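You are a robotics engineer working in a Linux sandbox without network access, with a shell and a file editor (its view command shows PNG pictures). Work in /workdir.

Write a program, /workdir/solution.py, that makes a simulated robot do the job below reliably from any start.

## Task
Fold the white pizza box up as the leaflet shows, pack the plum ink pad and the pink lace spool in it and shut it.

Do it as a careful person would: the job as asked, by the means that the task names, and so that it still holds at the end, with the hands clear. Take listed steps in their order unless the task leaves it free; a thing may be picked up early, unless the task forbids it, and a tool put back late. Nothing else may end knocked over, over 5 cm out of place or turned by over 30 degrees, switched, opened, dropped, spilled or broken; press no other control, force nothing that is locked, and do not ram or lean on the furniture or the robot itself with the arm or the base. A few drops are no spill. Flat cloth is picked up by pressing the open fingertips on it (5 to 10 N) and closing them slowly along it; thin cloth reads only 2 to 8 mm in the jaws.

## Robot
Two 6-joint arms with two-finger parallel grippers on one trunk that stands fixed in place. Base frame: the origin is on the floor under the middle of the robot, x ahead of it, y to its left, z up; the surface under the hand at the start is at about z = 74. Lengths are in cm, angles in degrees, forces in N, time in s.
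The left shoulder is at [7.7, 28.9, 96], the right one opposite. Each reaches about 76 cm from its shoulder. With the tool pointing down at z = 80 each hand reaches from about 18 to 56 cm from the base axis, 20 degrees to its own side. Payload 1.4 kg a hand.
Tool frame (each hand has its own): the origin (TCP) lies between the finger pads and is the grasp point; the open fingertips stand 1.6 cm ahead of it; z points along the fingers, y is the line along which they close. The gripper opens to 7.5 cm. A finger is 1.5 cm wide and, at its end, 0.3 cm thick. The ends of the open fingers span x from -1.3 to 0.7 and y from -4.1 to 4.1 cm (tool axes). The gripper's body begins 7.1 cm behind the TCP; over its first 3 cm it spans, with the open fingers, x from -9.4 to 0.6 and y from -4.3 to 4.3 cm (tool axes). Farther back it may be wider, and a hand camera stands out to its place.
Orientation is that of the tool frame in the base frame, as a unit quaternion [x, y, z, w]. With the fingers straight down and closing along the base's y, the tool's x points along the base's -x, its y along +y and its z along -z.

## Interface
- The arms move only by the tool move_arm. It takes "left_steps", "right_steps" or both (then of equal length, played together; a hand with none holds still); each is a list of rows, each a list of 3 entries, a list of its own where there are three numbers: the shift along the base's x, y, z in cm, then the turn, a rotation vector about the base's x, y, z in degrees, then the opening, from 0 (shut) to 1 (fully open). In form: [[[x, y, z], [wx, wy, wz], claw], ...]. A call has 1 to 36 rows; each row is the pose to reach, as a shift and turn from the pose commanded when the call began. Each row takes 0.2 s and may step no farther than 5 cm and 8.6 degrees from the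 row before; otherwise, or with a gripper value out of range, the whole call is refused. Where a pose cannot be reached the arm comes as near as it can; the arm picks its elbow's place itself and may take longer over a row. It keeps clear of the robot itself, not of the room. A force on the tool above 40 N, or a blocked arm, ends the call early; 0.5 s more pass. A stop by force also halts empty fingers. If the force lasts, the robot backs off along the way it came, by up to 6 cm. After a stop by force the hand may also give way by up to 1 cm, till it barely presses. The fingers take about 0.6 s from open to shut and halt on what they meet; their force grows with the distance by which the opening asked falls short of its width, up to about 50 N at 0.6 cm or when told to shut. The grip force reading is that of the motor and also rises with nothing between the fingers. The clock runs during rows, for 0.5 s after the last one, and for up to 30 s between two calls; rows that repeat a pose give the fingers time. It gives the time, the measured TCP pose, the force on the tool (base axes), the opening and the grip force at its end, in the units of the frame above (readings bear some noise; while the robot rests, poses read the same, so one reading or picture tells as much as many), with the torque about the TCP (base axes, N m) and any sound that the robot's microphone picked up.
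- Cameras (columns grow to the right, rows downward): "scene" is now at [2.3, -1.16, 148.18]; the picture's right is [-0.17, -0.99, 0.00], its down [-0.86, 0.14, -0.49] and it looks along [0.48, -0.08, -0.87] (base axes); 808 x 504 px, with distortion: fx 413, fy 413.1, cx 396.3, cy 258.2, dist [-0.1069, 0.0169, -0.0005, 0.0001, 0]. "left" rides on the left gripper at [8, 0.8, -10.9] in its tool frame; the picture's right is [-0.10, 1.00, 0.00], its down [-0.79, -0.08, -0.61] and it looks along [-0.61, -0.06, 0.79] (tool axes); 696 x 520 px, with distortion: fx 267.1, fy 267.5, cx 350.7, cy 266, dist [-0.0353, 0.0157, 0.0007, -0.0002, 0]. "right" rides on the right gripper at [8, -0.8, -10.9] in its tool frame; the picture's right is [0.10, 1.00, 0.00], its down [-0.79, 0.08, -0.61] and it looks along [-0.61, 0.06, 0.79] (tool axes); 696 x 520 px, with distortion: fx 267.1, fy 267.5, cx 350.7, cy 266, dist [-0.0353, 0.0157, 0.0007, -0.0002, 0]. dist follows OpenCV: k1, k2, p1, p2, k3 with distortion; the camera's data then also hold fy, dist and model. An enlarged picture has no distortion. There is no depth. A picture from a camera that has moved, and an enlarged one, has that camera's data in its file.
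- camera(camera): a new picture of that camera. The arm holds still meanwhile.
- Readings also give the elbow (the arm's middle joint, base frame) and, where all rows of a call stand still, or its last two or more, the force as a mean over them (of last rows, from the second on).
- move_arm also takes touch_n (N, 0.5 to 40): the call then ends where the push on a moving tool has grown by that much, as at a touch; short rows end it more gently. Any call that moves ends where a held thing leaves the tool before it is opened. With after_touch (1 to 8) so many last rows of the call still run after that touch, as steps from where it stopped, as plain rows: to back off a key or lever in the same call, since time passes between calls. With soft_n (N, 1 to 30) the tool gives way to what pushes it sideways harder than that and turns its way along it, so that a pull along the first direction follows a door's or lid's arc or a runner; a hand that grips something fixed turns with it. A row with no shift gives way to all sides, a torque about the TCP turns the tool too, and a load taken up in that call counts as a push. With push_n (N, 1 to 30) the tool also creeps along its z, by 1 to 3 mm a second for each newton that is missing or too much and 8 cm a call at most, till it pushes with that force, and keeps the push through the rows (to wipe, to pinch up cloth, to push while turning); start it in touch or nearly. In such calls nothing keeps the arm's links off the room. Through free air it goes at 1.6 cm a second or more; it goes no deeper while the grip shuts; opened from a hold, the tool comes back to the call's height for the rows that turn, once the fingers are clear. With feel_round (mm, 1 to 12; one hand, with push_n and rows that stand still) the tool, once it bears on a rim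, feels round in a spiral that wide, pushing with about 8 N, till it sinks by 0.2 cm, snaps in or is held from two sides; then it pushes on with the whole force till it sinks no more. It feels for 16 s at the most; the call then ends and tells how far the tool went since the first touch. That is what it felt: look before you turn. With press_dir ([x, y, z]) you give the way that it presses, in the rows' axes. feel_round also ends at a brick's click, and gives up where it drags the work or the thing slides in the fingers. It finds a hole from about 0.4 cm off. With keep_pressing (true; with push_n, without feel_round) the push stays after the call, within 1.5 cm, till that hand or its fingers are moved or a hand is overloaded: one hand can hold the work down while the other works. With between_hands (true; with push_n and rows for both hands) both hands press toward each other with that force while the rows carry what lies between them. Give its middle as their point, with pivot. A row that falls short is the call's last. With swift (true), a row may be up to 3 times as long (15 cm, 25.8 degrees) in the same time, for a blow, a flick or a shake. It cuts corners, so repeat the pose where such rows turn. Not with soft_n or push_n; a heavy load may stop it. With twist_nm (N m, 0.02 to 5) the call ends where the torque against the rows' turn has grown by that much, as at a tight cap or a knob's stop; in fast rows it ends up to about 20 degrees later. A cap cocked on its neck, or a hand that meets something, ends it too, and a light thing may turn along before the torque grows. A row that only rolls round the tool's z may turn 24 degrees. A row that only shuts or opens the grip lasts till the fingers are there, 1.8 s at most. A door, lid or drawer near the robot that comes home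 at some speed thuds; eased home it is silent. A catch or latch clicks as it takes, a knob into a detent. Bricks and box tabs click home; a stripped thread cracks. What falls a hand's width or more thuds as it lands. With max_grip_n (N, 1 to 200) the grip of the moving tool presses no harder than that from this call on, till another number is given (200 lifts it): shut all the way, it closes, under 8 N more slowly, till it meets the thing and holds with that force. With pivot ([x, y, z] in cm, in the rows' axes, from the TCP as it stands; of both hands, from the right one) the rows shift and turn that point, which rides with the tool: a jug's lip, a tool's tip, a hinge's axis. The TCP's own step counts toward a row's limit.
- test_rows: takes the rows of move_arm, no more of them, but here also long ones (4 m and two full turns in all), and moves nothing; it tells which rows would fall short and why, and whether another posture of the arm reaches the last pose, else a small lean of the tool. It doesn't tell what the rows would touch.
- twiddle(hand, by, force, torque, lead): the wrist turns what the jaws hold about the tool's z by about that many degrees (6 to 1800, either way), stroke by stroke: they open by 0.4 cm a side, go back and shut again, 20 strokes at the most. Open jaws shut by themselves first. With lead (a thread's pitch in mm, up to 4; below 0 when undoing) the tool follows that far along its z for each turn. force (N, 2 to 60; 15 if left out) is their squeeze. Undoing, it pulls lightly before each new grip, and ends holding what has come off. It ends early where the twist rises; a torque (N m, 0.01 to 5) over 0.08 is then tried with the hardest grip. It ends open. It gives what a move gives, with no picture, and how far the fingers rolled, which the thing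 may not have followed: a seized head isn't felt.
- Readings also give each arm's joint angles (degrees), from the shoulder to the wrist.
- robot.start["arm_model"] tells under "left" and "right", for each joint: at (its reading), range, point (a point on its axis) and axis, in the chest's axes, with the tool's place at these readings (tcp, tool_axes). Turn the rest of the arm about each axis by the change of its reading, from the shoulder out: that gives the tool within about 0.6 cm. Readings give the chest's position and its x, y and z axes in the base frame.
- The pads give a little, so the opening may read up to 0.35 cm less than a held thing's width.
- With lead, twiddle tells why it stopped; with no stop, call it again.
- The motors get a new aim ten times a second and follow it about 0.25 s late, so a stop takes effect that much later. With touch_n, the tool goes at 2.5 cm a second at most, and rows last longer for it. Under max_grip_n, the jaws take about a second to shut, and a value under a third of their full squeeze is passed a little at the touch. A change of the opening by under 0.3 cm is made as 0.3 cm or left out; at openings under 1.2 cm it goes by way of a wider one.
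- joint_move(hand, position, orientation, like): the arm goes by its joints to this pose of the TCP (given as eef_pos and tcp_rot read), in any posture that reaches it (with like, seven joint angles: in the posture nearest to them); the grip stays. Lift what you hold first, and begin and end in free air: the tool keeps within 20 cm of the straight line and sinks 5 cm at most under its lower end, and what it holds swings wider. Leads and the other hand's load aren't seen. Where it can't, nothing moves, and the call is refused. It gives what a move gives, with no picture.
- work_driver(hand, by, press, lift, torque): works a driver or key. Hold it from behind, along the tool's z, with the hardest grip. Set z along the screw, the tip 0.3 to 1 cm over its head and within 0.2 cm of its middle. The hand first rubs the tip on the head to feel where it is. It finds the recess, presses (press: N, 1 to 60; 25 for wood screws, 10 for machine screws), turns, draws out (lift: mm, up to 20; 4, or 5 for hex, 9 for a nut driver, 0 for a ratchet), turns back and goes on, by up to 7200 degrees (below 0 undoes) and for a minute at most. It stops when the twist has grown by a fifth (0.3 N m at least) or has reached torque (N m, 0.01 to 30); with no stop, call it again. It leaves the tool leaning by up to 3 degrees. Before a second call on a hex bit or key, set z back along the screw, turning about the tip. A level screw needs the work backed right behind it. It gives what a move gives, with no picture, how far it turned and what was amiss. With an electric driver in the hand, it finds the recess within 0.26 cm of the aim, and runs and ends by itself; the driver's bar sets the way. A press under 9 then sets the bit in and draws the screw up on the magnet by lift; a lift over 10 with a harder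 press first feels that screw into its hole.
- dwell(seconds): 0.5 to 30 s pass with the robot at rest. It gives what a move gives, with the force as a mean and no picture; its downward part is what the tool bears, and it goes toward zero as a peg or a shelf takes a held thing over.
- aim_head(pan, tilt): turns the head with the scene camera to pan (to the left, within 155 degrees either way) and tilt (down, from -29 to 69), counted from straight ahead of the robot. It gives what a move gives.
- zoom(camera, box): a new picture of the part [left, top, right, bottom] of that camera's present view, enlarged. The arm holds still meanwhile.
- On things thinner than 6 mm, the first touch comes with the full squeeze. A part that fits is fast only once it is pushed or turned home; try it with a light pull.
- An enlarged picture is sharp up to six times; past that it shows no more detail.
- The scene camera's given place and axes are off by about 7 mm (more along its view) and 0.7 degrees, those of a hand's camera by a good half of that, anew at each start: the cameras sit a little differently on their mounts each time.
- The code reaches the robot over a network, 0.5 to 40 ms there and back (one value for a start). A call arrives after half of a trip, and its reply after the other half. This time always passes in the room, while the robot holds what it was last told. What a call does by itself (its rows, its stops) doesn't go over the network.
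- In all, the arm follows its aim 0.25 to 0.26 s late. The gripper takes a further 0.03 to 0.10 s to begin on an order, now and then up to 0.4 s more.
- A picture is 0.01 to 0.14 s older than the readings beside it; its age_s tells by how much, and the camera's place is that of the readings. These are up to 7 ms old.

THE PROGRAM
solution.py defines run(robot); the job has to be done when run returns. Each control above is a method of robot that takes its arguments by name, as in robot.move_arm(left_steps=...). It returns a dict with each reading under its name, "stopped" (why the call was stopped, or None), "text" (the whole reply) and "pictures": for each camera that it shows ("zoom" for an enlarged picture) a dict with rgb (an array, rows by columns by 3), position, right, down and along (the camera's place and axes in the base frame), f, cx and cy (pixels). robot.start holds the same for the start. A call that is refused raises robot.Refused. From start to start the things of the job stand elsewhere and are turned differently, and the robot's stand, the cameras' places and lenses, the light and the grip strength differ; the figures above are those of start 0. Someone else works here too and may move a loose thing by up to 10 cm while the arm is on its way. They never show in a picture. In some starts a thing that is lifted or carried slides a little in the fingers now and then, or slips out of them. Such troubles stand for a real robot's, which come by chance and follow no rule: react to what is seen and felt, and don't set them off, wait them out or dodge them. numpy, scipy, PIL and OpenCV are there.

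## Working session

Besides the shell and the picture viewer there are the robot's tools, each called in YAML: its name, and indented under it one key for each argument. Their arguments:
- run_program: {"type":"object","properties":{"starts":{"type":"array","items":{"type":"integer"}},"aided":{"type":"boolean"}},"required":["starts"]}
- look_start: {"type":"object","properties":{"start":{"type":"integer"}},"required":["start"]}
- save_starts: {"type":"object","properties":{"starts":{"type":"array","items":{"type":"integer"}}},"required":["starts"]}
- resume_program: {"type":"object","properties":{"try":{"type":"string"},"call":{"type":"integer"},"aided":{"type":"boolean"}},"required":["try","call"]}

Start 0 reads:
t: 0.0
left_eef_pos: [31.37, 11.43, 97.79]
left_tcp_rot: [0.002, 1.0, -0.004, 0.0]
left_wrist_force: [-1.3, 0.6, 0.3]
left_moment: [-0.02, -0.01, 0.0]
left_width: 7.49
left_grip_force: 0.0
left_joint angles: [31.9, 17.1, 0.0, 85.2, 77.4, 89.6, 31.6]
left_elbow: [14.3, 24.8, 121.2]
right_eef_pos: [30.05, -14.54, 101.64]
right_tcp_rot: [-0.003, 1.0, 0.005, 0.001]
right_wrist_force: [-0.5, -0.4, -0.2]
right_moment: [0.0, -0.01, -0.02]
right_width: 7.49
right_grip_force: 0.0
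right_joint angles: [28.4, 11.6, 0.0, 83.5, 84.6, 89.6, 28.1]
right_elbow: [12.39, -26.51, 121.9]
chest position: [0.0, -0.0, 96.0]
chest axes: [[1.0, 0.0004, 0.0], [-0.0004, 1.0, 0.0], [0.0, 0.0, 1.0]]
head pan, tilt: [-9.6, 60.6]
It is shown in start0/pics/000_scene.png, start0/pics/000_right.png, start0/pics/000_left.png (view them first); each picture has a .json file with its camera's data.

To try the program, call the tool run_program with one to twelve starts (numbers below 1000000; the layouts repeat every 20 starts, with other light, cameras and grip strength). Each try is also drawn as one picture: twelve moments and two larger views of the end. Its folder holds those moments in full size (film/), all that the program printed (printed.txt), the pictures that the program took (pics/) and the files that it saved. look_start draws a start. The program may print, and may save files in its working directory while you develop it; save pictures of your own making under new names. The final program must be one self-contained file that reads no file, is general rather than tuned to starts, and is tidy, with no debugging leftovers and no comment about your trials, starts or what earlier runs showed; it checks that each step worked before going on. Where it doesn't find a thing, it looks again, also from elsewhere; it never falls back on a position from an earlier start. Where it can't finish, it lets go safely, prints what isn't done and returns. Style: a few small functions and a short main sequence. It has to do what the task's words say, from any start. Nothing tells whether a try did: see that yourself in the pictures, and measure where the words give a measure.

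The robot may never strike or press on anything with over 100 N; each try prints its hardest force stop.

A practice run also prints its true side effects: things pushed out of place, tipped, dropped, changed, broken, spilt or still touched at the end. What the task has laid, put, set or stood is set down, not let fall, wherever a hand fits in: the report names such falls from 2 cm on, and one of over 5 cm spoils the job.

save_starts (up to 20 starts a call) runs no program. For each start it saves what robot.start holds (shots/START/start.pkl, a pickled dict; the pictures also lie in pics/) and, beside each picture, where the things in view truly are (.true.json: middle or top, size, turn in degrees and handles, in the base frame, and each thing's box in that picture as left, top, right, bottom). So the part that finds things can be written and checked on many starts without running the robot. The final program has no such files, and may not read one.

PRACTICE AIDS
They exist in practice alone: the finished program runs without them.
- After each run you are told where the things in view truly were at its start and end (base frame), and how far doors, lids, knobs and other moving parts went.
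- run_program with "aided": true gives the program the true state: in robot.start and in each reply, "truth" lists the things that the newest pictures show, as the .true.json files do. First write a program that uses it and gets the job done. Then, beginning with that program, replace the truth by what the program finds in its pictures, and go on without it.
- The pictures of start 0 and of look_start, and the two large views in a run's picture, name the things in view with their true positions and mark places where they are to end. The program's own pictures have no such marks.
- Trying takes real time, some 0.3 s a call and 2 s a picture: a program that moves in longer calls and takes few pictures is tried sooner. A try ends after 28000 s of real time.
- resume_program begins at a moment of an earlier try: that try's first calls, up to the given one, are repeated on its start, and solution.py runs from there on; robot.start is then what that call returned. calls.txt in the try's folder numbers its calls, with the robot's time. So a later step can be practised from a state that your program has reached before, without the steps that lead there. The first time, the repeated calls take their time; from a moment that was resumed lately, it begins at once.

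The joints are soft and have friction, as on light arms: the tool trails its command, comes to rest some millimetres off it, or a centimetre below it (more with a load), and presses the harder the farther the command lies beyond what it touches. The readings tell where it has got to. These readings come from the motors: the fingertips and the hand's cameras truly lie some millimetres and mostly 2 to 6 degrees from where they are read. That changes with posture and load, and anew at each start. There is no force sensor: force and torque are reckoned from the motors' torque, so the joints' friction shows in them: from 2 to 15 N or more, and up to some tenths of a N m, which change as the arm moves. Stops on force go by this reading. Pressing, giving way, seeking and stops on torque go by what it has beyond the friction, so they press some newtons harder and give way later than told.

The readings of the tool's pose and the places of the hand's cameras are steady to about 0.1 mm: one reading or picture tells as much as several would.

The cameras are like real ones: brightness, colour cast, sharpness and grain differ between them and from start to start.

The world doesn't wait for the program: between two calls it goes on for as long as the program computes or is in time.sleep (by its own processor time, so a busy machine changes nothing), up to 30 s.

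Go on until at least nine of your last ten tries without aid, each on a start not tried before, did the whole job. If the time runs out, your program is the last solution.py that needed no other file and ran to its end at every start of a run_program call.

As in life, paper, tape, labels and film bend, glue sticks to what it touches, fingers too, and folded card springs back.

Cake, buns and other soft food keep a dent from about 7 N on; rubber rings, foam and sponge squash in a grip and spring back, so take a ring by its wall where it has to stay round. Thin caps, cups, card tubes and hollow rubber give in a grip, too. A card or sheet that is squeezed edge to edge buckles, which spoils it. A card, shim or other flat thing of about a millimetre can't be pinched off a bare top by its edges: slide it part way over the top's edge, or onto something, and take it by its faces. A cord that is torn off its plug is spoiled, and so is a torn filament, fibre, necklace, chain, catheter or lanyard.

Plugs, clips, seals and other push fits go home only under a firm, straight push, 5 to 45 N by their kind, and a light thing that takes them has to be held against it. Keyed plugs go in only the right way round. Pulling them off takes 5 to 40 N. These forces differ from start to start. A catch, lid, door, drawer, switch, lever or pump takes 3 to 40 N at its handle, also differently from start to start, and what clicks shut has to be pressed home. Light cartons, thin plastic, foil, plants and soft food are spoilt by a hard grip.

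```bash
cd /workdir; ls -laR . | head -50; for f in start0/pics/*.json; do echo $f; cat $f; echo; done; nproc; free -g; python3 -V; python3 -c "import cv2, scipy, numpy; print(cv2.__version__, scipy.__version__, numpy.__version__)"
```

```text
.:
total 16
drwxr-xr-x  4 agent agent 4096 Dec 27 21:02 .
drwxr-xr-x 22 root  root  4096 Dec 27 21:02 ..
drwxr-xr-x  2 agent agent 4096 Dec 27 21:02 pics
drwxr-xr-x  3 agent agent 4096 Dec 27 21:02 start0

./pics:
total 8
drwxr-xr-x 2 agent agent 4096 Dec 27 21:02 .
drwxr-xr-x 4 agent agent 4096 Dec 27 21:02 ..

./start0:
total 12
drwxr-xr-x 3 agent agent 4096 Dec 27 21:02 .
drwxr-xr-x 4 agent agent 4096 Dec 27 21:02 ..
drwxr-xr-x 2 agent agent 4096 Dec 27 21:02 pics

./start0/pics:
total 1528
drwxr-xr-x 2 agent agent   4096 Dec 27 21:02 .
drwxr-xr-x 3 agent agent   4096 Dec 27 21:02 ..
-rw-r--r-- 1 agent agent    275 Jan  1  1970 000_left.json
-rw-r--r-- 1 agent agent 492799 Jan  1  1970 000_left.png
-rw-r--r-- 1 agent agent    276 Jan  1  1970 000_right.json
-rw-r--r-- 1 agent agent 469172 Jan  1  1970 000_right.png
-rw-r--r-- 1 agent agent    274 Jan  1  1970 000_scene.json
-rw-r--r-- 1 agent agent 576340 Jan  1  1970 000_scene.png
start0/pics/000_left.json
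{"position": [23.3, 12.23, 108.71], "right": [0.1021, 0.9947, -0.0067], "down": [0.7863, -0.0766, 0.613], "along": [0.6092, -0.0679, -0.7901], "f": 267.1, "cx": 350.7, "cy": 266.0, "fy": 267.5, "dist": [-0.0353, 0.0157, 0.0007, -0.0002, 0], "model": "radial", "age_s": 0.018}
start0/pics/000_right.json
{"position": [22.06, -15.38, 112.47], "right": [-0.1014, 0.9948, 0.0095], "down": [0.7853, 0.0742, 0.6147], "along": [0.6108, 0.0698, -0.7887], "f": 267.1, "cx": 350.7, "cy": 266.0, "fy": 267.5, "dist": [-0.0353, 0.0157, 0.0007, -0.0002, 0], "model": "radial", "age_s": 0.018}
start0/pics/000_scene.json
{"position": [2.3, -1.16, 148.18], "right": [-0.1656, -0.9862, 0.0], "down": [-0.8592, 0.1443, -0.4909], "along": [0.4841, -0.0813, -0.8712], "f": 413.0, "cx": 396.3, "cy": 258.2, "fy": 413.1, "dist": [-0.1069, 0.0169, -0.0005, 0.0001, 0], "model": "radial", "age_s": 0.033}
2
               total        used        free      shared  buff/cache   available
Mem:               3           0           3           0           0           3
Swap:              0           0           0
Python 3.13.15
4.12.0 1.16.1 2.3.5
```

View /workdir/start0/pics/000_scene.png

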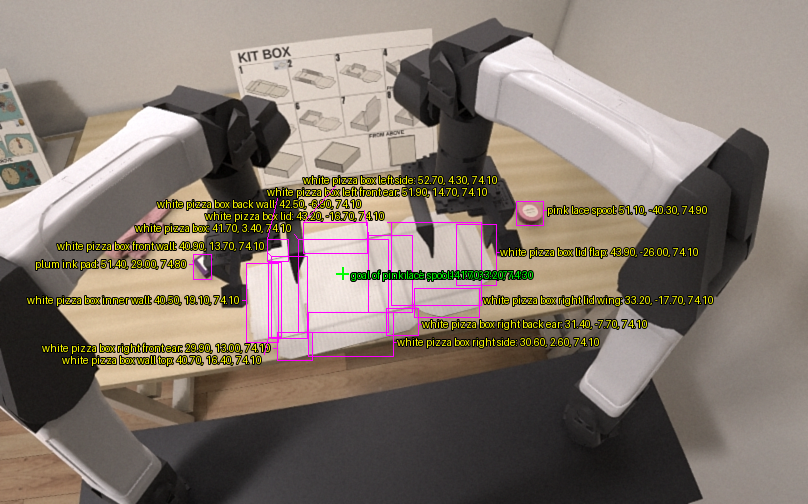

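View /workdir/start0/pics/000_left.png

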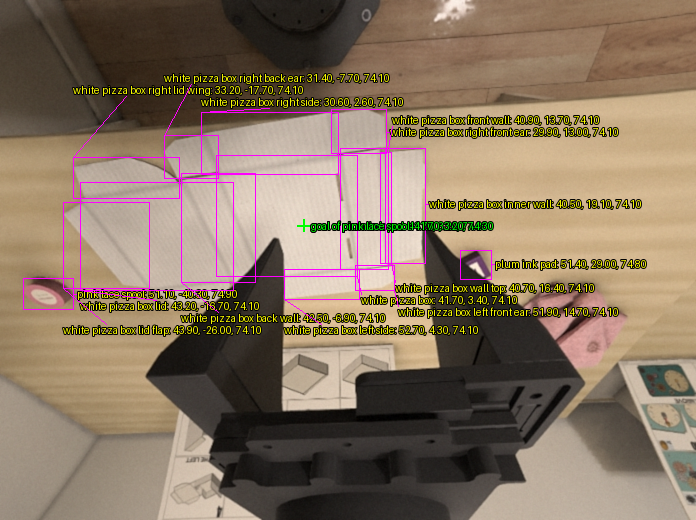

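View /workdir/start0/pics/000_right.png

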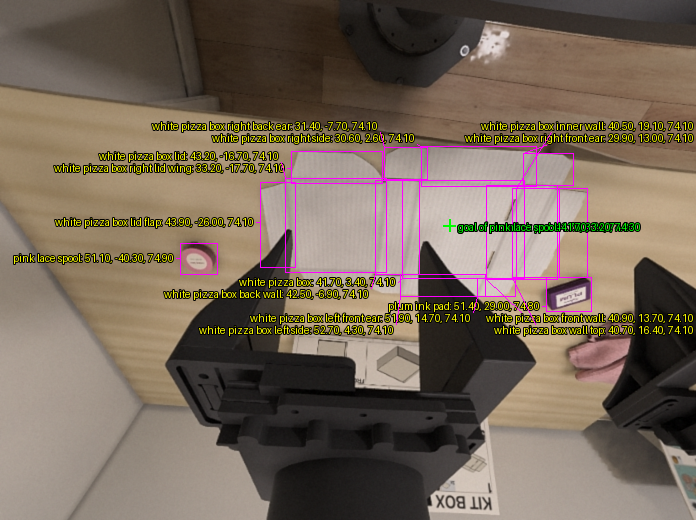

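save_starts:
  starts: [0,1,2,3,4,5,6,7,8,9,10,11,12,13,14,15,16,17,18,19]

```text
shots/0: start.pkl, pics/000_scene.true.json, pics/000_right.true.json, pics/000_left.true.json
shots/1: start.pkl, pics/000_scene.true.json, pics/000_right.true.json, pics/000_left.true.json
shots/2: start.pkl, pics/000_scene.true.json, pics/000_right.true.json, pics/000_left.true.json
shots/3: start.pkl, pics/000_scene.true.json, pics/000_right.true.json, pics/000_left.true.json
shots/4: start.pkl, pics/000_scene.true.json, pics/000_right.true.json, pics/000_left.true.json
shots/5: start.pkl, pics/000_scene.true.json, pics/000_right.true.json, pics/000_left.true.json
shots/6: start.pkl, pics/000_scene.true.json, pics/000_right.true.json, pics/000_left.true.json
shots/7: start.pkl, pics/000_scene.true.json, pics/000_right.true.json, pics/000_left.true.json
shots/8: start.pkl, pics/000_scene.true.json, pics/000_right.true.json, pics/000_left.true.json
shots/9: start.pkl, pics/000_scene.true.json, pics/000_right.true.json, pics/000_left.true.json
shots/10: start.pkl, pics/000_scene.true.json, pics/000_right.true.json, pics/000_left.true.json
shots/11: start.pkl, pics/000_scene.true.json, pics/000_right.true.json, pics/000_left.true.json
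shots/12: start.pkl, pics/000_scene.true.json, pics/000_right.true.json, pics/000_left.true.json
shots/13: start.pkl, pics/000_scene.true.json, pics/000_right.true.json, pics/000_left.true.json
shots/14: start.pkl, pics/000_scene.true.json, pics/000_right.true.json, pics/000_left.true.json
shots/15: start.pkl, pics/000_scene.true.json, pics/000_right.true.json, pics/000_left.true.json
shots/16: start.pkl, pics/000_scene.true.json, pics/000_right.true.json, pics/000_left.true.json
shots/17: start.pkl, pics/000_scene.true.json, pics/000_right.true.json, pics/000_left.true.json
shots/18: start.pkl, pics/000_scene.true.json, pics/000_right.true.json, pics/000_left.true.json
shots/19: start.pkl, pics/000_scene.true.json, pics/000_right.true.json, pics/000_left.true.json
```

```bash
cd /workdir; ls -R shots/0; cat shots/0/pics/000_scene.true.json; echo; python3 -c "
import pickle
s=pickle.load(open('shots/0/start.pkl','rb'))
for k,v in s.items():
    if k=='pictures':
        for c,p in v.items(): print(c,{a:(b.shape if a=='rgb' else b) for a,b in p.items()})
    else: print(k,':',v)
"
```

```text
shots/0:
pics
start.pkl

shots/0/pics:
000_left.json
000_left.png
000_left.true.json
000_right.json
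000_right.png
000_right.true.json
000_scene.json
000_scene.png
000_scene.true.json
{"time_s": 0.0, "things": [{"name": "white pizza box", "centre": [41.7, 3.4, 74.1], "size": [17.3, 15.8, 0.3], "yaw": -176.0, "tilt": 0, "foot_top_z": [74.0, 74.3], "box": [298, 239, 388, 332]}, {"name": "plum ink pad", "centre": [51.4, 29.0, 74.8], "size": [7.0, 5.0, 1.7], "yaw": -57.0, "tilt": 0, "foot_top_z": [74.0, 75.7], "box": [193, 254, 211, 279]}, {"name": "white pizza box inside", "top": [41.7, 3.2, 74.3], "size": [14.6, 12.1], "yaw": -176.0}, {"name": "pink lace spool", "centre": [51.1, -40.3, 74.9], "size": [5.4, 5.4, 1.8], "yaw": -86.0, "tilt": 0, "foot_top_z": [74.0, 75.8], "box": [516, 201, 543, 225]}, {"name": "white pizza box right front ear", "centre": [29.9, 13.0, 74.1], "handles": [[30.1, 15.3, 74.1]], "moves": "turns", "axis": [1.0, 0.08, 0.0], "pivot": [30.0, 10.1, 74.1], "now": -0.0, "shut_open": [90.0, 0.0], "box": [277, 332, 312, 360]}, {"name": "white pizza box right side", "centre": [30.6, 2.6, 74.1], "moves": "turns", "axis": [-0.08, 1.0, 0.0], "pivot": [33.1, 2.8, 74.1], "now": 0.0, "shut_open": [90.0, 0.0], "box": [308, 312, 393, 356]}, {"name": "white pizza box front wall", "centre": [40.9, 13.7, 74.1], "moves": "turns", "axis": [1.0, 0.08, 0.0], "pivot": [41.1, 11.3, 74.1], "now": -0.0, "shut_open": [90.0, 0.0], "box": [271, 256, 307, 338]}, {"name": "white pizza box wall top", "centre": [40.7, 16.4, 74.1], "moves": "turns", "axis": [1.0, 0.08, 0.0], "pivot": [40.7, 16.1, 74.1], "now": -0.0, "shut_open": [90.0, 0.0], "box": [268, 262, 281, 337]}, {"name": "white pizza box inner wall", "centre": [40.5, 19.1, 74.1], "handles": [[40.4, 20.7, 74.1]], "moves": "turns", "axis": [1.0, 0.08, 0.0], "pivot": [40.7, 16.8, 74.1], "now": 0.0, "shut_open": [90.0, 0.0], "box":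 [246, 263, 278, 342]}, {"name": "white pizza box right lid wing", "centre": [33.2, -17.7, 74.1], "handles": [[31.9, -18.9, 74.1]], "moves": "turns", "axis": [-0.08, 1.0, 0.0], "pivot": [35.0, -17.3, 74.1], "now": 0.0, "shut_open": [90.0, 0.0], "box": [414, 288, 479, 317]}, {"name": "white pizza box right back ear", "centre": [31.4, -7.7, 74.1], "handles": [[32.0, -9.7, 74.1]], "moves": "turns", "axis": [-1.0, -0.08, 0.0], "pivot": [31.2, -5.0, 74.1], "now": 0.0, "shut_open": [90.0, 0.0], "box": [386, 308, 418, 335]}, {"name": "white pizza box lid", "centre": [43.2, -16.7, 74.1], "moves": "turns", "axis": [-1.0, -0.08, 0.0], "pivot": [42.6, -9.3, 74.1], "now": 0.0, "shut_open": [90.0, 0.0], "box": [391, 222, 481, 305]}, {"name": "white pizza box back wall", "centre": [42.5, -6.9, 74.1], "moves": "turns", "axis": [-1.0, -0.08, 0.0], "pivot": [42.3, -4.5, 74.1], "now": -0.0, "shut_open": [90.0, 0.0], "box": [368, 235, 412, 312]}, {"name": "white pizza box left front ear", "centre": [51.9, 14.7, 74.1], "handles": [[50.8, 16.9, 74.1]], "moves": "turns", "axis": [1.0, 0.08, 0.0], "pivot": [52.2, 11.8, 74.1], "now": -0.0, "shut_open": [90.0, 0.0], "box": [267, 239, 288, 261]}, {"name": "white pizza box lid flap", "centre": [43.9, -26.0, 74.1], "handles": [[44.0, -27.2, 74.1]], "moves": "turns", "axis": [-1.0, -0.08, 0.0], "pivot": [43.8, -24.0, 74.1], "now": 0.0, "shut_open": [90.0, 0.0], "box": [456, 224, 496, 285]}, {"name": "white pizza box left side", "centre": [52.7, 4.3, 74.1], "moves": "turns", "axis": [0.08, -1.0, 0.0], "pivot": [50.3, 4.1, 74.1], "now": 0.0, "shut_open": [90.0, 0.0], "box": [303, 222, 367, 253]}]}
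stopped : None
text : t: 0.0
left_eef_pos: [31.37, 11.43, 97.79]
left_tcp_rot: [0.002, 1.0, -0.004, 0.0]
left_wrist_force: [-1.3, 0.6, 0.3]
left_moment: [-0.02, -0.01, 0.0]
left_width: 7.49
left_grip_force: 0.0
left_joint angles: [31.9, 17.1, 0.0, 85.2, 77.4, 89.6, 31.6]
left_elbow: [14.3, 24.8, 121.2]
right_eef_pos: [30.05, -14.54, 101.64]
right_tcp_rot: [-0.003, 1.0, 0.005, 0.001]
right_wrist_force: [-0.5, -0.4, -0.2]
right_moment: [0.0, -0.01, -0.02]
right_width: 7.49
right_grip_force: 0.0
right_joint angles: [28.4, 11.6, 0.0, 83.5, 84.6, 89.6, 28.1]
right_elbow: [12.39, -26.51, 121.9]
chest position: [0.0, -0.0, 96.0]
chest axes: [[1.0, 0.0004, 0.0], [-0.0004, 1.0, 0.0], [0.0, 0.0, 1.0]]
head pan, tilt: [-9.6, 60.6]
t : 0.0
left_eef_pos : [31.37, 11.43, 97.79]
left_tcp_rot : [0.002, 1.0, -0.004, 0.0]
left_wrist_force : [-1.3, 0.6, 0.3]
left_moment : [-0.02, -0.01, 0.0]
left_width : 7.49
left_grip_force : 0.0
left_joint angles : [31.9, 17.1, 0.0, 85.2, 77.4, 89.6, 31.6]
left_elbow : [14.3, 24.8, 121.2]
right_eef_pos : [30.05, -14.54, 101.64]
right_tcp_rot : [-0.003, 1.0, 0.005, 0.001]
right_wrist_force : [-0.5, -0.4, -0.2]
right_moment : [0.0, -0.01, -0.02]
right_width : 7.49
right_grip_force : 0.0
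right_joint angles : [28.4, 11.6, 0.0, 83.5, 84.6, 89.6, 28.1]
right_elbow : [12.39, -26.51, 121.9]
chest position : [0.0, -0.0, 96.0]
chest axes : [[1.0, 0.0004, 0.0], [-0.0004, 1.0, 0.0], [0.0, 0.0, 1.0]]
head pan, tilt : [-9.6, 60.6]
scene {'position': array([  2.3 ,  -1.16, 148.18]), 'right': array([-0.1656, -0.9862,  0.    ]), 'down': array([-0.8592,  0.1443, -0.4909]), 'along': array([ 0.4841, -0.0813, -0.8712]), 'f': 413.0, 'cx': 396.3, 'cy': 258.2, 'fy': 413.1, 'dist': array([-1.069e-01,  1.690e-02, -5.000e-04,  1.000e-04,  0.000e+00]), 'model': 'radial', 'age_s': 0.033, 'rgb': (504, 808, 3)}
right {'position': array([ 22.06, -15.38, 112.47]), 'right': array([-0.1014,  0.9948,  0.0095]), 'down': array([0.7853, 0.0742, 0.6147]), 'along': array([ 0.6108,  0.0698, -0.7887]), 'f': 267.1, 'cx': 350.7, 'cy': 266.0, 'fy': 267.5, 'dist': array([-0.0353,  0.0157,  0.0007, -0.0002,  0.    ]), 'model': 'radial', 'age_s': 0.018, 'rgb': (520, 696, 3)}
left {'position': array([ 23.3 ,  12.23, 108.71]), 'right': array([ 0.1021,  0.9947, -0.0067]), 'down': array([ 0.7863, -0.0766,  0.613 ]), 'along': array([ 0.6092, -0.0679, -0.7901]), 'f': 267.1, 'cx': 350.7, 'cy': 266.0, 'fy': 267.5, 'dist': array([-0.0353,  0.0157,  0.0007, -0.0002,  0.    ]), 'model': 'radial', 'age_s': 0.018, 'rgb': (520, 696, 3)}
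arm_model : {'left': {'at': [31.86, 17.14, 0.0, 85.25, 77.35, 89.63, 31.62], 'range': [[-148.0, 173.0], [-88.0, 118.0], [0.0, 0.0], [2.0, 175.0], [-88.0, 88.0], [2.0, 178.0], [-118.0, 118.0]], 'point': [[6.0, 30.0, -4.09], [7.7, 28.94, 0.0], [7.7, 28.94, 0.0], [14.3, 24.84, 25.23], [35.72, 11.53, 25.83], [39.11, 9.43, 18.45], [35.76, 11.48, 14.9]], 'axis': [[0.0, 0.0, -1.0], [0.5278, 0.8494, 0.0], [0.0, 0.0, 0.0], [0.5278, 0.8494, 0.0], [0.5278, 0.8494, 0.0], [0.8494, -0.5278, 0.0046], [-0.0005, 0.008, 1.0]], 'slides': [False, False, False, False, False, False, False], 'tcp': [31.36, 11.4, 1.8], 'tool_axes': [[-1.0, 0.0042, -0.0005], [0.0042, 1.0, -0.008], [0.0005, -0.008, -1.0]]}, 'right': {'at': [28.35, 11.58, 0.0, 83.46, 84.64, 89.65, 28.1], 'range': [[-148.0, 173.0], [-88.0, 118.0], [0.0, 0.0], [2.0, 175.0], [-88.0, 88.0], [2.0, 178.0], [-118.0, 118.0]], 'point': [[6.0, -30.0, -4.09], [7.76, -29.05, 0.0], [7.76, -29.05, 0.0], [12.42, -26.53, 25.86], [34.36, -14.69, 29.69], [37.88, -12.8, 22.31], [34.41, -14.65, 18.76]], 'axis': [[0.0, 0.0, 1.0], [-0.4749, 0.8801, 0.0], [0.0, 0.0, 0.0], [-0.4749, 0.8801, 0.0], [-0.4749, 0.8801, 0.0], [-0.88, -0.4749, -0.0057], [0.0021, 0.0081, -1.0]], 'slides': [False, False, False, False, False, False, False], 'tcp': [30.04, -14.56, 5.65], 'tool_axes': [[-1.0, -0.0045, -0.0021], [-0.0045, 1.0, 0.0081], [0.0021, 0.0081, -1.0]]}}
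```

```bash
cd /workdir; python3 -c "
import json,glob
for s in range(20):
    th={}
    for c in ['scene','left','right']:
        for t in json.load(open(f'shots/{s}/pics/000_{c}.true.json'))['things']:
            th[t['name']]=t
    print(s)
    for n,t in th.items():
        if 'moves' not in t: print('   ',n,{k:v for k,v in t.items() if k not in('name','box')})
    print('    parts',[n.replace('white pizza box ','') for n,t in th.items() if 'moves' in t])
"
python3 -c "
from PIL import Image
for k in range(0,20,4):
    im=Image.new('RGB',(1616,1008))
    for i in range(4):
        im.paste(Image.open(f'/workdir/shots/{k+i}/pics/000_scene.png'),((i%2)*808,(i//2)*504))
    im.save(f'/tmp/m{k}.png')
"
```

```text
0
    white pizza box {'centre': [41.7, 3.4, 74.1], 'size': [17.3, 15.8, 0.3], 'yaw': -176.0, 'tilt': 0, 'foot_top_z': [74.0, 74.3]}
    plum ink pad {'centre': [51.4, 29.0, 74.8], 'size': [7.0, 5.0, 1.7], 'yaw': -57.0, 'tilt': 0, 'foot_top_z': [74.0, 75.7]}
    white pizza box inside {'top': [41.7, 3.2, 74.3], 'size': [14.6, 12.1], 'yaw': -176.0}
    pink lace spool {'centre': [51.1, -40.3, 74.9], 'size': [5.4, 5.4, 1.8], 'yaw': -86.0, 'tilt': 0, 'foot_top_z': [74.0, 75.8]}
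    parts ['right front ear', 'right side', 'front wall', 'wall top', 'inner wall', 'right lid wing', 'right back ear', 'lid', 'back wall', 'left front ear', 'lid flap', 'left side']
1
    white pizza box {'centre': [31.8, -0.9, 74.1], 'size': [17.3, 15.8, 0.3], 'yaw': -158.0, 'tilt': 0, 'foot_top_z': [74.0, 74.3]}
    plum ink pad {'centre': [32.3, 28.0, 74.8], 'size': [7.0, 5.0, 1.7], 'yaw': -97.0, 'tilt': 0, 'foot_top_z': [74.0, 75.7]}
    white pizza box inside {'top': [31.9, -1.1, 74.3], 'size': [14.6, 12.1], 'yaw': -158.0}
    pink lace spool {'centre': [35.2, -39.3, 74.9], 'size': [5.4, 5.4, 1.8], 'yaw': -55.0, 'tilt': 0, 'foot_top_z': [74.0, 75.8]}
    parts ['front wall', 'lid', 'wall top', 'back wall', 'left front ear', 'inner wall', 'right lid wing', 'left side', 'right back ear', 'left lid wing', 'lid flap', 'left back ear']
2
    white pizza box {'centre': [30.9, -10.5, 74.1], 'size': [17.3, 15.8, 0.3], 'yaw': 155.0, 'tilt': 0, 'foot_top_z': [74.0, 74.3]}
    plum ink pad {'centre': [36.0, 17.7, 74.8], 'size': [7.0, 5.0, 1.7], 'yaw': -82.0, 'tilt': 0, 'foot_top_z': [74.0, 75.7]}
    white pizza box inside {'top': [30.8, -10.7, 74.3], 'size': [14.6, 12.1], 'yaw': 155.0}
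    pink lace spool {'centre': [31.5, -50.4, 74.9], 'size': [5.4, 5.4, 1.8], 'yaw': -100.0, 'tilt': 0, 'foot_top_z': [74.0, 75.8]}
    parts ['right front ear', 'front wall', 'wall top', 'inner wall', 'right side', 'left lid wing', 'lid', 'left back ear', 'left front ear', 'lid flap', 'right back ear', 'back wall']
3
    white pizza box {'centre': [33.2, -2.0, 74.1], 'size': [17.3, 15.8, 0.3], 'yaw': -173.0, 'tilt': 0, 'foot_top_z': [74.0, 74.3]}
    plum ink pad {'centre': [32.8, 25.6, 74.8], 'size': [7.0, 5.0, 1.7], 'yaw': -114.0, 'tilt': 0, 'foot_top_z': [74.0, 75.7]}
    white pizza box inside {'top': [33.2, -2.2, 74.3], 'size': [14.6, 12.1], 'yaw': -173.0}
    pink lace spool {'centre': [30.4, -40.6, 74.9], 'size': [5.4, 5.4, 1.8], 'yaw': -97.0, 'tilt': 0, 'foot_top_z': [74.0, 75.8]}
    parts ['wall top', 'inner wall', 'front wall', 'left front ear', 'right front ear', 'left side', 'right side', 'right back ear', 'right lid wing', 'back wall', 'lid', 'lid flap']
4
    white pizza box {'centre': [42.4, -6.3, 74.1], 'size': [17.3, 15.8, 0.3], 'yaw': -180.0, 'tilt': 0, 'foot_top_z': [74.0, 74.3]}
    plum ink pad {'centre': [50.5, 22.3, 74.8], 'size': [7.0, 5.0, 1.7], 'yaw': -97.0, 'tilt': 0, 'foot_top_z': [74.0, 75.7]}
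    white pizza box inside {'top': [42.4, -6.5, 74.3], 'size': [14.6, 12.1], 'yaw': -180.0}
    pink lace spool {'centre': [53.0, -41.4, 74.9], 'size': [5.4, 5.4, 1.8], 'yaw': -101.0, 'tilt': 0, 'foot_top_z': [74.0, 75.8]}
    pink t-shirt {'centre': [66.5, 45.7, 76.2], 'corners': [[54.9, 40.1, 74.5], [68.3, 34.6, 75.5], [76.0, 46.0, 75.7], [63.4, 56.3, 75.0]], 'top_z': 80.5, 'own_corners': [[68.8, 40.6, 74.3], [65.9, 46.1, 74.2], [72.7, 48.9, 74.1], [55.0, 41.3, 74.1]], 'lies_open': 0.22, 'neck': [63.0, 50.2, 74.2]}
    parts ['lid flap', 'right lid wing', 'lid', 'inner wall', 'wall top', 'left lid wing', 'right front ear']
5
    white pizza box {'centre': [45.8, 4.9, 74.1], 'size': [17.3, 15.8, 0.3], 'yaw': -164.0, 'tilt': 0, 'foot_top_z': [74.0, 74.3]}
    plum ink pad {'centre': [49.7, 37.6, 74.8], 'size': [7.0, 5.0, 1.7], 'yaw': -108.0, 'tilt': 0, 'foot_top_z': [74.0, 75.7]}
    white pizza box inside {'top': [45.8, 4.7, 74.3], 'size': [14.6, 12.1], 'yaw': -164.0}
    pink lace spool {'centre': [46.2, -35.1, 74.9], 'size': [5.4, 5.4, 1.8], 'yaw': -99.0, 'tilt': 0, 'foot_top_z': [74.0, 75.8]}
    parts ['right front ear', 'inner wall', 'wall top', 'front wall', 'right back ear', 'right side', 'right lid wing', 'back wall', 'lid', 'left front ear', 'lid flap', 'left side']
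6
    white pizza box {'centre': [51.2, 12.3, 74.1], 'size': [17.3, 15.8, 0.3], 'yaw': -169.0, 'tilt': 0, 'foot_top_z': [74.0, 74.3]}
    plum ink pad {'centre': [57.1, 42.5, 74.8], 'size': [7.0, 5.0, 1.7], 'yaw': -116.0, 'tilt': 0, 'foot_top_z': [74.0, 75.7]}
    white pizza box inside {'top': [51.2, 12.2, 74.3], 'size': [14.6, 12.1], 'yaw': -169.0}
    pink lace spool {'centre': [50.6, -30.6, 74.9], 'size': [5.4, 5.4, 1.8], 'yaw': -113.0, 'tilt': 0, 'foot_top_z': [74.0, 75.8]}
    parts ['right front ear', 'right side', 'right lid wing', 'right back ear', 'front wall', 'wall top', 'inner wall', 'lid', 'back wall', 'left front ear', 'lid flap', 'left side']
7
    white pizza box {'centre': [38.0, 9.7, 74.1], 'size': [17.3, 15.8, 0.3], 'yaw': -169.0, 'tilt': 0, 'foot_top_z': [74.0, 74.3]}
    plum ink pad {'centre': [40.6, 36.3, 74.8], 'size': [7.0, 5.0, 1.7], 'yaw': -80.0, 'tilt': 0, 'foot_top_z': [74.0, 75.7]}
    white pizza box inside {'top': [38.0, 9.6, 74.3], 'size': [14.6, 12.1], 'yaw': -169.0}
    pink lace spool {'centre': [37.5, -29.3, 74.9], 'size': [5.4, 5.4, 1.8], 'yaw': -93.0, 'tilt': 0, 'foot_top_z': [74.0, 75.8]}
    parts ['front wall', 'wall top', 'inner wall', 'right front ear', 'left front ear', 'right side', 'left side', 'right back ear', 'right lid wing', 'back wall', 'lid', 'left back ear']
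8
    white pizza box {'centre': [46.8, 3.1, 74.1], 'size': [17.3, 15.8, 0.3], 'yaw': 160.0, 'tilt': 0, 'foot_top_z': [74.0, 74.3]}
    plum ink pad {'centre': [40.2, 26.7, 74.8], 'size': [7.0, 5.0, 1.7], 'yaw': -59.0, 'tilt': 0, 'foot_top_z': [74.0, 75.7]}
    white pizza box inside {'top': [46.7, 3.0, 74.3], 'size': [14.6, 12.1], 'yaw': 160.0}
    pink lace spool {'centre': [42.3, -35.1, 74.9], 'size': [5.4, 5.4, 1.8], 'yaw': -94.0, 'tilt': 0, 'foot_top_z': [74.0, 75.8]}
    parts ['right side', 'right front ear', 'right back ear', 'right lid wing', 'front wall', 'lid', 'lid flap', 'back wall', 'wall top', 'inner wall', 'left lid wing', 'left side']
9
    white pizza box {'centre': [36.6, -6.5, 74.1], 'size': [17.3, 15.8, 0.3], 'yaw': 176.0, 'tilt': 0, 'foot_top_z': [74.0, 74.3]}
    plum ink pad {'centre': [40.8, 20.9, 74.8], 'size': [7.0, 5.0, 1.7], 'yaw': -128.0, 'tilt': 0, 'foot_top_z': [74.0, 75.7]}
    white pizza box inside {'top': [36.6, -6.6, 74.3], 'size': [14.6, 12.1], 'yaw': 176.0}
    pink lace spool {'centre': [47.3, -43.4, 74.9], 'size': [5.4, 5.4, 1.8], 'yaw': -82.0, 'tilt': 0, 'foot_top_z': [74.0, 75.8]}
    parts ['right front ear', 'back wall', 'lid', 'right side', 'front wall', 'right lid wing', 'wall top', 'right back ear', 'inner wall', 'left lid wing', 'left back ear', 'lid flap']
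10
    white pizza box {'centre': [28.1, 0.2, 74.1], 'size': [17.3, 15.8, 0.3], 'yaw': -177.0, 'tilt': 0, 'foot_top_z': [74.0, 74.3]}
    plum ink pad {'centre': [35.9, 26.4, 74.8], 'size': [7.0, 5.0, 1.7], 'yaw': -66.0, 'tilt': 0, 'foot_top_z': [74.0, 75.7]}
    white pizza box inside {'top': [28.1, 0.0, 74.3], 'size': [14.6, 12.1], 'yaw': -177.0}
    pink lace spool {'centre': [32.1, -37.6, 74.9], 'size': [5.4, 5.4, 1.8], 'yaw': -82.0, 'tilt': 0, 'foot_top_z': [74.0, 75.8]}
    parts ['front wall', 'wall top', 'left front ear', 'inner wall', 'left side', 'lid', 'back wall', 'right front ear', 'right side', 'left lid wing', 'right lid wing', 'left back ear']
11
    white pizza box {'centre': [42.2, 14.0, 74.1], 'size': [17.3, 15.8, 0.3], 'yaw': 170.0, 'tilt': 0, 'foot_top_z': [74.0, 74.3]}
    plum ink pad {'centre': [40.7, 40.9, 74.8], 'size': [7.0, 5.0, 1.7], 'yaw': -79.0, 'tilt': 0, 'foot_top_z': [74.0, 75.7]}
    white pizza box inside {'top': [42.2, 13.8, 74.3], 'size': [14.6, 12.1], 'yaw': 170.0}
    pink lace spool {'centre': [40.3, -29.6, 74.9], 'size': [5.4, 5.4, 1.8], 'yaw': -73.0, 'tilt': 0, 'foot_top_z': [74.0, 75.8]}
    parts ['right lid wing', 'right back ear', 'lid', 'right front ear', 'right side', 'lid flap', 'back wall', 'front wall', 'wall top', 'inner wall', 'left lid wing', 'left front ear']
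12
    white pizza box {'centre': [43.2, 2.0, 74.1], 'size': [17.3, 15.8, 0.3], 'yaw': -172.0, 'tilt': 0, 'foot_top_z': [74.0, 74.3]}
    plum ink pad {'centre': [53.0, 27.7, 74.8], 'size': [7.0, 5.0, 1.7], 'yaw': -77.0, 'tilt': 0, 'foot_top_z': [74.0, 75.7]}
    white pizza box inside {'top': [43.2, 1.9, 74.3], 'size': [14.6, 12.1], 'yaw': -172.0}
    pink lace spool {'centre': [51.9, -35.7, 74.9], 'size': [5.4, 5.4, 1.8], 'yaw': -102.0, 'tilt': 0, 'foot_top_z': [74.0, 75.8]}
    parts ['right front ear', 'right back ear', 'right lid wing', 'front wall', 'wall top', 'right side', 'inner wall', 'back wall', 'lid', 'left front ear', 'lid flap', 'left side']
13
    white pizza box {'centre': [42.5, -7.5, 74.1], 'size': [17.3, 15.8, 0.3], 'yaw': -163.0, 'tilt': 0, 'foot_top_z': [74.0, 74.3]}
    plum ink pad {'centre': [46.6, 20.8, 74.8], 'size': [7.0, 5.0, 1.7], 'yaw': -114.0, 'tilt': 0, 'foot_top_z': [74.0, 75.7]}
    white pizza box inside {'top': [42.6, -7.7, 74.3], 'size': [14.6, 12.1], 'yaw': -163.0}
    pink lace spool {'centre': [49.4, -49.7, 74.9], 'size': [5.4, 5.4, 1.8], 'yaw': -99.0, 'tilt': 0, 'foot_top_z': [74.0, 75.8]}
    parts ['right front ear', 'right back ear', 'inner wall', 'wall top', 'front wall', 'right lid wing', 'right side', 'back wall', 'lid', 'left front ear', 'lid flap', 'left side']
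14
    white pizza box {'centre': [27.3, 3.4, 74.1], 'size': [17.3, 15.8, 0.3], 'yaw': -162.0, 'tilt': 0, 'foot_top_z': [74.0, 74.3]}
    plum ink pad {'centre': [31.9, 35.3, 74.8], 'size': [7.0, 5.0, 1.7], 'yaw': -51.0, 'tilt': 0, 'foot_top_z': [74.0, 75.7]}
    white pizza box inside {'top': [27.4, 3.3, 74.3], 'size': [14.6, 12.1], 'yaw': -162.0}
    pink lace spool {'centre': [35.6, -35.7, 74.9], 'size': [5.4, 5.4, 1.8], 'yaw': -87.0, 'tilt': 0, 'foot_top_z': [74.0, 75.8]}
    parts ['back wall', 'right back ear', 'front wall', 'lid', 'wall top', 'right side', 'right lid wing', 'inner wall', 'right front ear', 'left back ear', 'left front ear', 'left side']
15
    white pizza box {'centre': [26.8, 3.4, 74.1], 'size': [17.3, 15.8, 0.3], 'yaw': -161.0, 'tilt': 0, 'foot_top_z': [74.0, 74.3]}
    plum ink pad {'centre': [32.6, 37.9, 74.8], 'size': [7.0, 5.0, 1.7], 'yaw': -57.0, 'tilt': 0, 'foot_top_z': [74.0, 75.7]}
    white pizza box inside {'top': [26.9, 3.3, 74.3], 'size': [14.6, 12.1], 'yaw': -161.0}
    pink lace spool {'centre': [37.7, -35.1, 74.9], 'size': [5.4, 5.4, 1.8], 'yaw': -106.0, 'tilt': 0, 'foot_top_z': [74.0, 75.8]}
    parts ['left front ear', 'front wall', 'wall top', 'inner wall', 'left side', 'lid', 'back wall', 'right lid wing', 'right back ear', 'left lid wing', 'lid flap', 'right front ear']
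16
    white pizza box {'centre': [27.5, 3.5, 74.1], 'size': [17.3, 15.8, 0.3], 'yaw': 169.0, 'tilt': 0, 'foot_top_z': [74.0, 74.3]}
    plum ink pad {'centre': [36.3, 30.7, 74.8], 'size': [7.0, 5.0, 1.7], 'yaw': -66.0, 'tilt': 0, 'foot_top_z': [74.0, 75.7]}
    white pizza box inside {'top': [27.5, 3.4, 74.3], 'size': [14.6, 12.1], 'yaw': 169.0}
    pink lace spool {'centre': [35.5, -39.2, 74.9], 'size': [5.4, 5.4, 1.8], 'yaw': -123.0, 'tilt': 0, 'foot_top_z': [74.0, 75.8]}
    kit box leaflet {'centre': [59.3, -10.2, 87.3], 'size': [42.0, 19.3, 26.5], 'yaw': -96.0, 'tilt': 0, 'foot_top_z': [74.0, 100.5]}
    pink t-shirt {'centre': [51.5, 50.7, 76.2], 'corners': [[39.9, 45.2, 74.5], [53.3, 39.7, 75.5], [61.0, 51.1, 75.7], [48.4, 61.3, 75.0]], 'top_z': 80.5, 'own_corners': [[53.8, 45.7, 74.3], [50.9, 51.1, 74.2], [57.7, 54.0, 74.1], [40.0, 46.3, 74.1]], 'lies_open': 0.22, 'neck': [48.0, 55.3, 74.2]}
    parts ['left lid wing', 'lid', 'left back ear', 'back wall', 'lid flap', 'right lid wing', 'left side', 'right back ear', 'right side', 'inner wall']
17
    white pizza box {'centre': [36.2, 5.1, 74.1], 'size': [17.3, 15.8, 0.3], 'yaw': 178.0, 'tilt': 0, 'foot_top_z': [74.0, 74.3]}
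    plum ink pad {'centre': [47.3, 34.3, 74.8], 'size': [7.0, 5.0, 1.7], 'yaw': -69.0, 'tilt': 0, 'foot_top_z': [74.0, 75.7]}
    white pizza box inside {'top': [36.2, 4.9, 74.3], 'size': [14.6, 12.1], 'yaw': 178.0}
    pink lace spool {'centre': [47.8, -30.7, 74.9], 'size': [5.4, 5.4, 1.8], 'yaw': -83.0, 'tilt': 0, 'foot_top_z': [74.0, 75.8]}
    parts ['wall top', 'front wall', 'inner wall', 'lid', 'back wall', 'right lid wing', 'right back ear', 'right front ear', 'left front ear', 'lid flap', 'left lid wing', 'left back ear']
18
    white pizza box {'centre': [35.9, 5.8, 74.1], 'size': [17.3, 15.8, 0.3], 'yaw': 157.0, 'tilt': 0, 'foot_top_z': [74.0, 74.3]}
    plum ink pad {'centre': [40.7, 32.2, 74.8], 'size': [7.0, 5.0, 1.7], 'yaw': -90.0, 'tilt': 0, 'foot_top_z': [74.0, 75.7]}
    white pizza box inside {'top': [35.9, 5.7, 74.3], 'size': [14.6, 12.1], 'yaw': 157.0}
    pink lace spool {'centre': [37.0, -38.0, 74.9], 'size': [5.4, 5.4, 1.8], 'yaw': -86.0, 'tilt': 0, 'foot_top_z': [74.0, 75.8]}
    parts ['wall top', 'front wall', 'inner wall', 'right front ear', 'right side', 'left front ear', 'left side', 'back wall', 'right back ear', 'left back ear', 'lid flap', 'lid']
19
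    white pizza box {'centre': [35.8, -14.7, 74.1], 'size': [17.3, 15.8, 0.3], 'yaw': 164.0, 'tilt': 0, 'foot_top_z': [74.0, 74.3]}
    plum ink pad {'centre': [44.8, 18.7, 74.8], 'size': [7.0, 5.0, 1.7], 'yaw': -110.0, 'tilt': 0, 'foot_top_z': [74.0, 75.7]}
    white pizza box inside {'top': [35.8, -14.9, 74.3], 'size': [14.6, 12.1], 'yaw': 164.0}
    pink lace spool {'centre': [45.4, -48.9, 74.9], 'size': [5.4, 5.4, 1.8], 'yaw': -109.0, 'tilt': 0, 'foot_top_z': [74.0, 75.8]}
    parts ['right front ear', 'wall top', 'inner wall', 'lid', 'front wall', 'right side', 'left lid wing', 'back wall', 'lid flap', 'left back ear', 'right lid wing', 'right back ear']
```

View /tmp/m0.png

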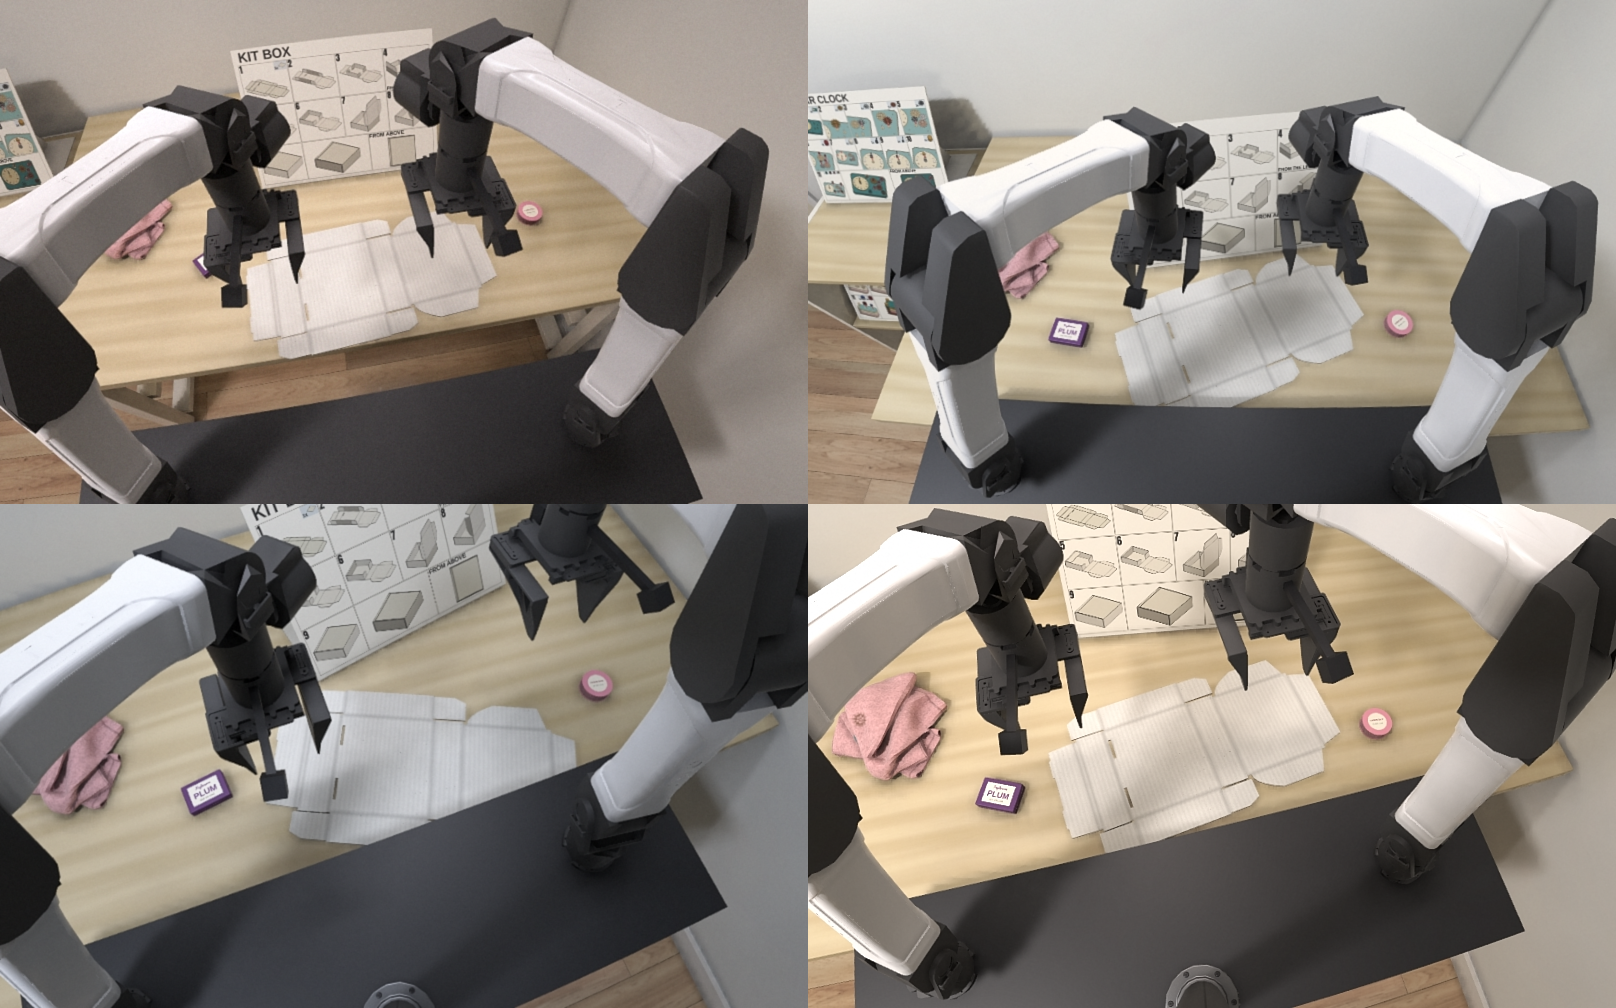

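```bash
cd /workdir; cat > solution.py <<'EOF'
import numpy as np
from PIL import Image
def run(robot):
    n=8
    r=robot.move_arm(left_steps=[[[-2*i/n,30*i/n,5*i/n],[0,0,0],1] for i in range(1,n+1)], right_steps=[[[-2*i/n,-30*i/n,5*i/n],[0,0,0],1] for i in range(1,n+1)])
    print(r['text']); print(r.keys(), r['pictures'].keys())
    r=robot.aim_head(pan=0,tilt=45)
    print(r['text']);print(r['pictures'].keys())
    r=robot.camera(camera='scene')
    print(r['text'])
    p=r['pictures']['scene']
    for t in r.get('truth',[]) if isinstance(r.get('truth'),list) else r['truth']['things']:
        print(t)
    r=robot.zoom(camera='scene',box=[280,130,520,310])
    print(r['text'])
    print({k:v for k,v in r['pictures']['zoom'].items() if k!='rgb'}, r['pictures']['zoom']['rgb'].shape)
    for b in ([280,150,400,230],[380,150,500,230],[280,210,400,290],[380,210,500,290]):
        robot.zoom(camera='scene',box=b)
    r=robot.aim_head(pan=0,tilt=62)
    r=robot.camera(camera='scene')
    r=robot.zoom(camera='scene',box=[230,160,570,380])
EOF
```

```text
(no output)
```

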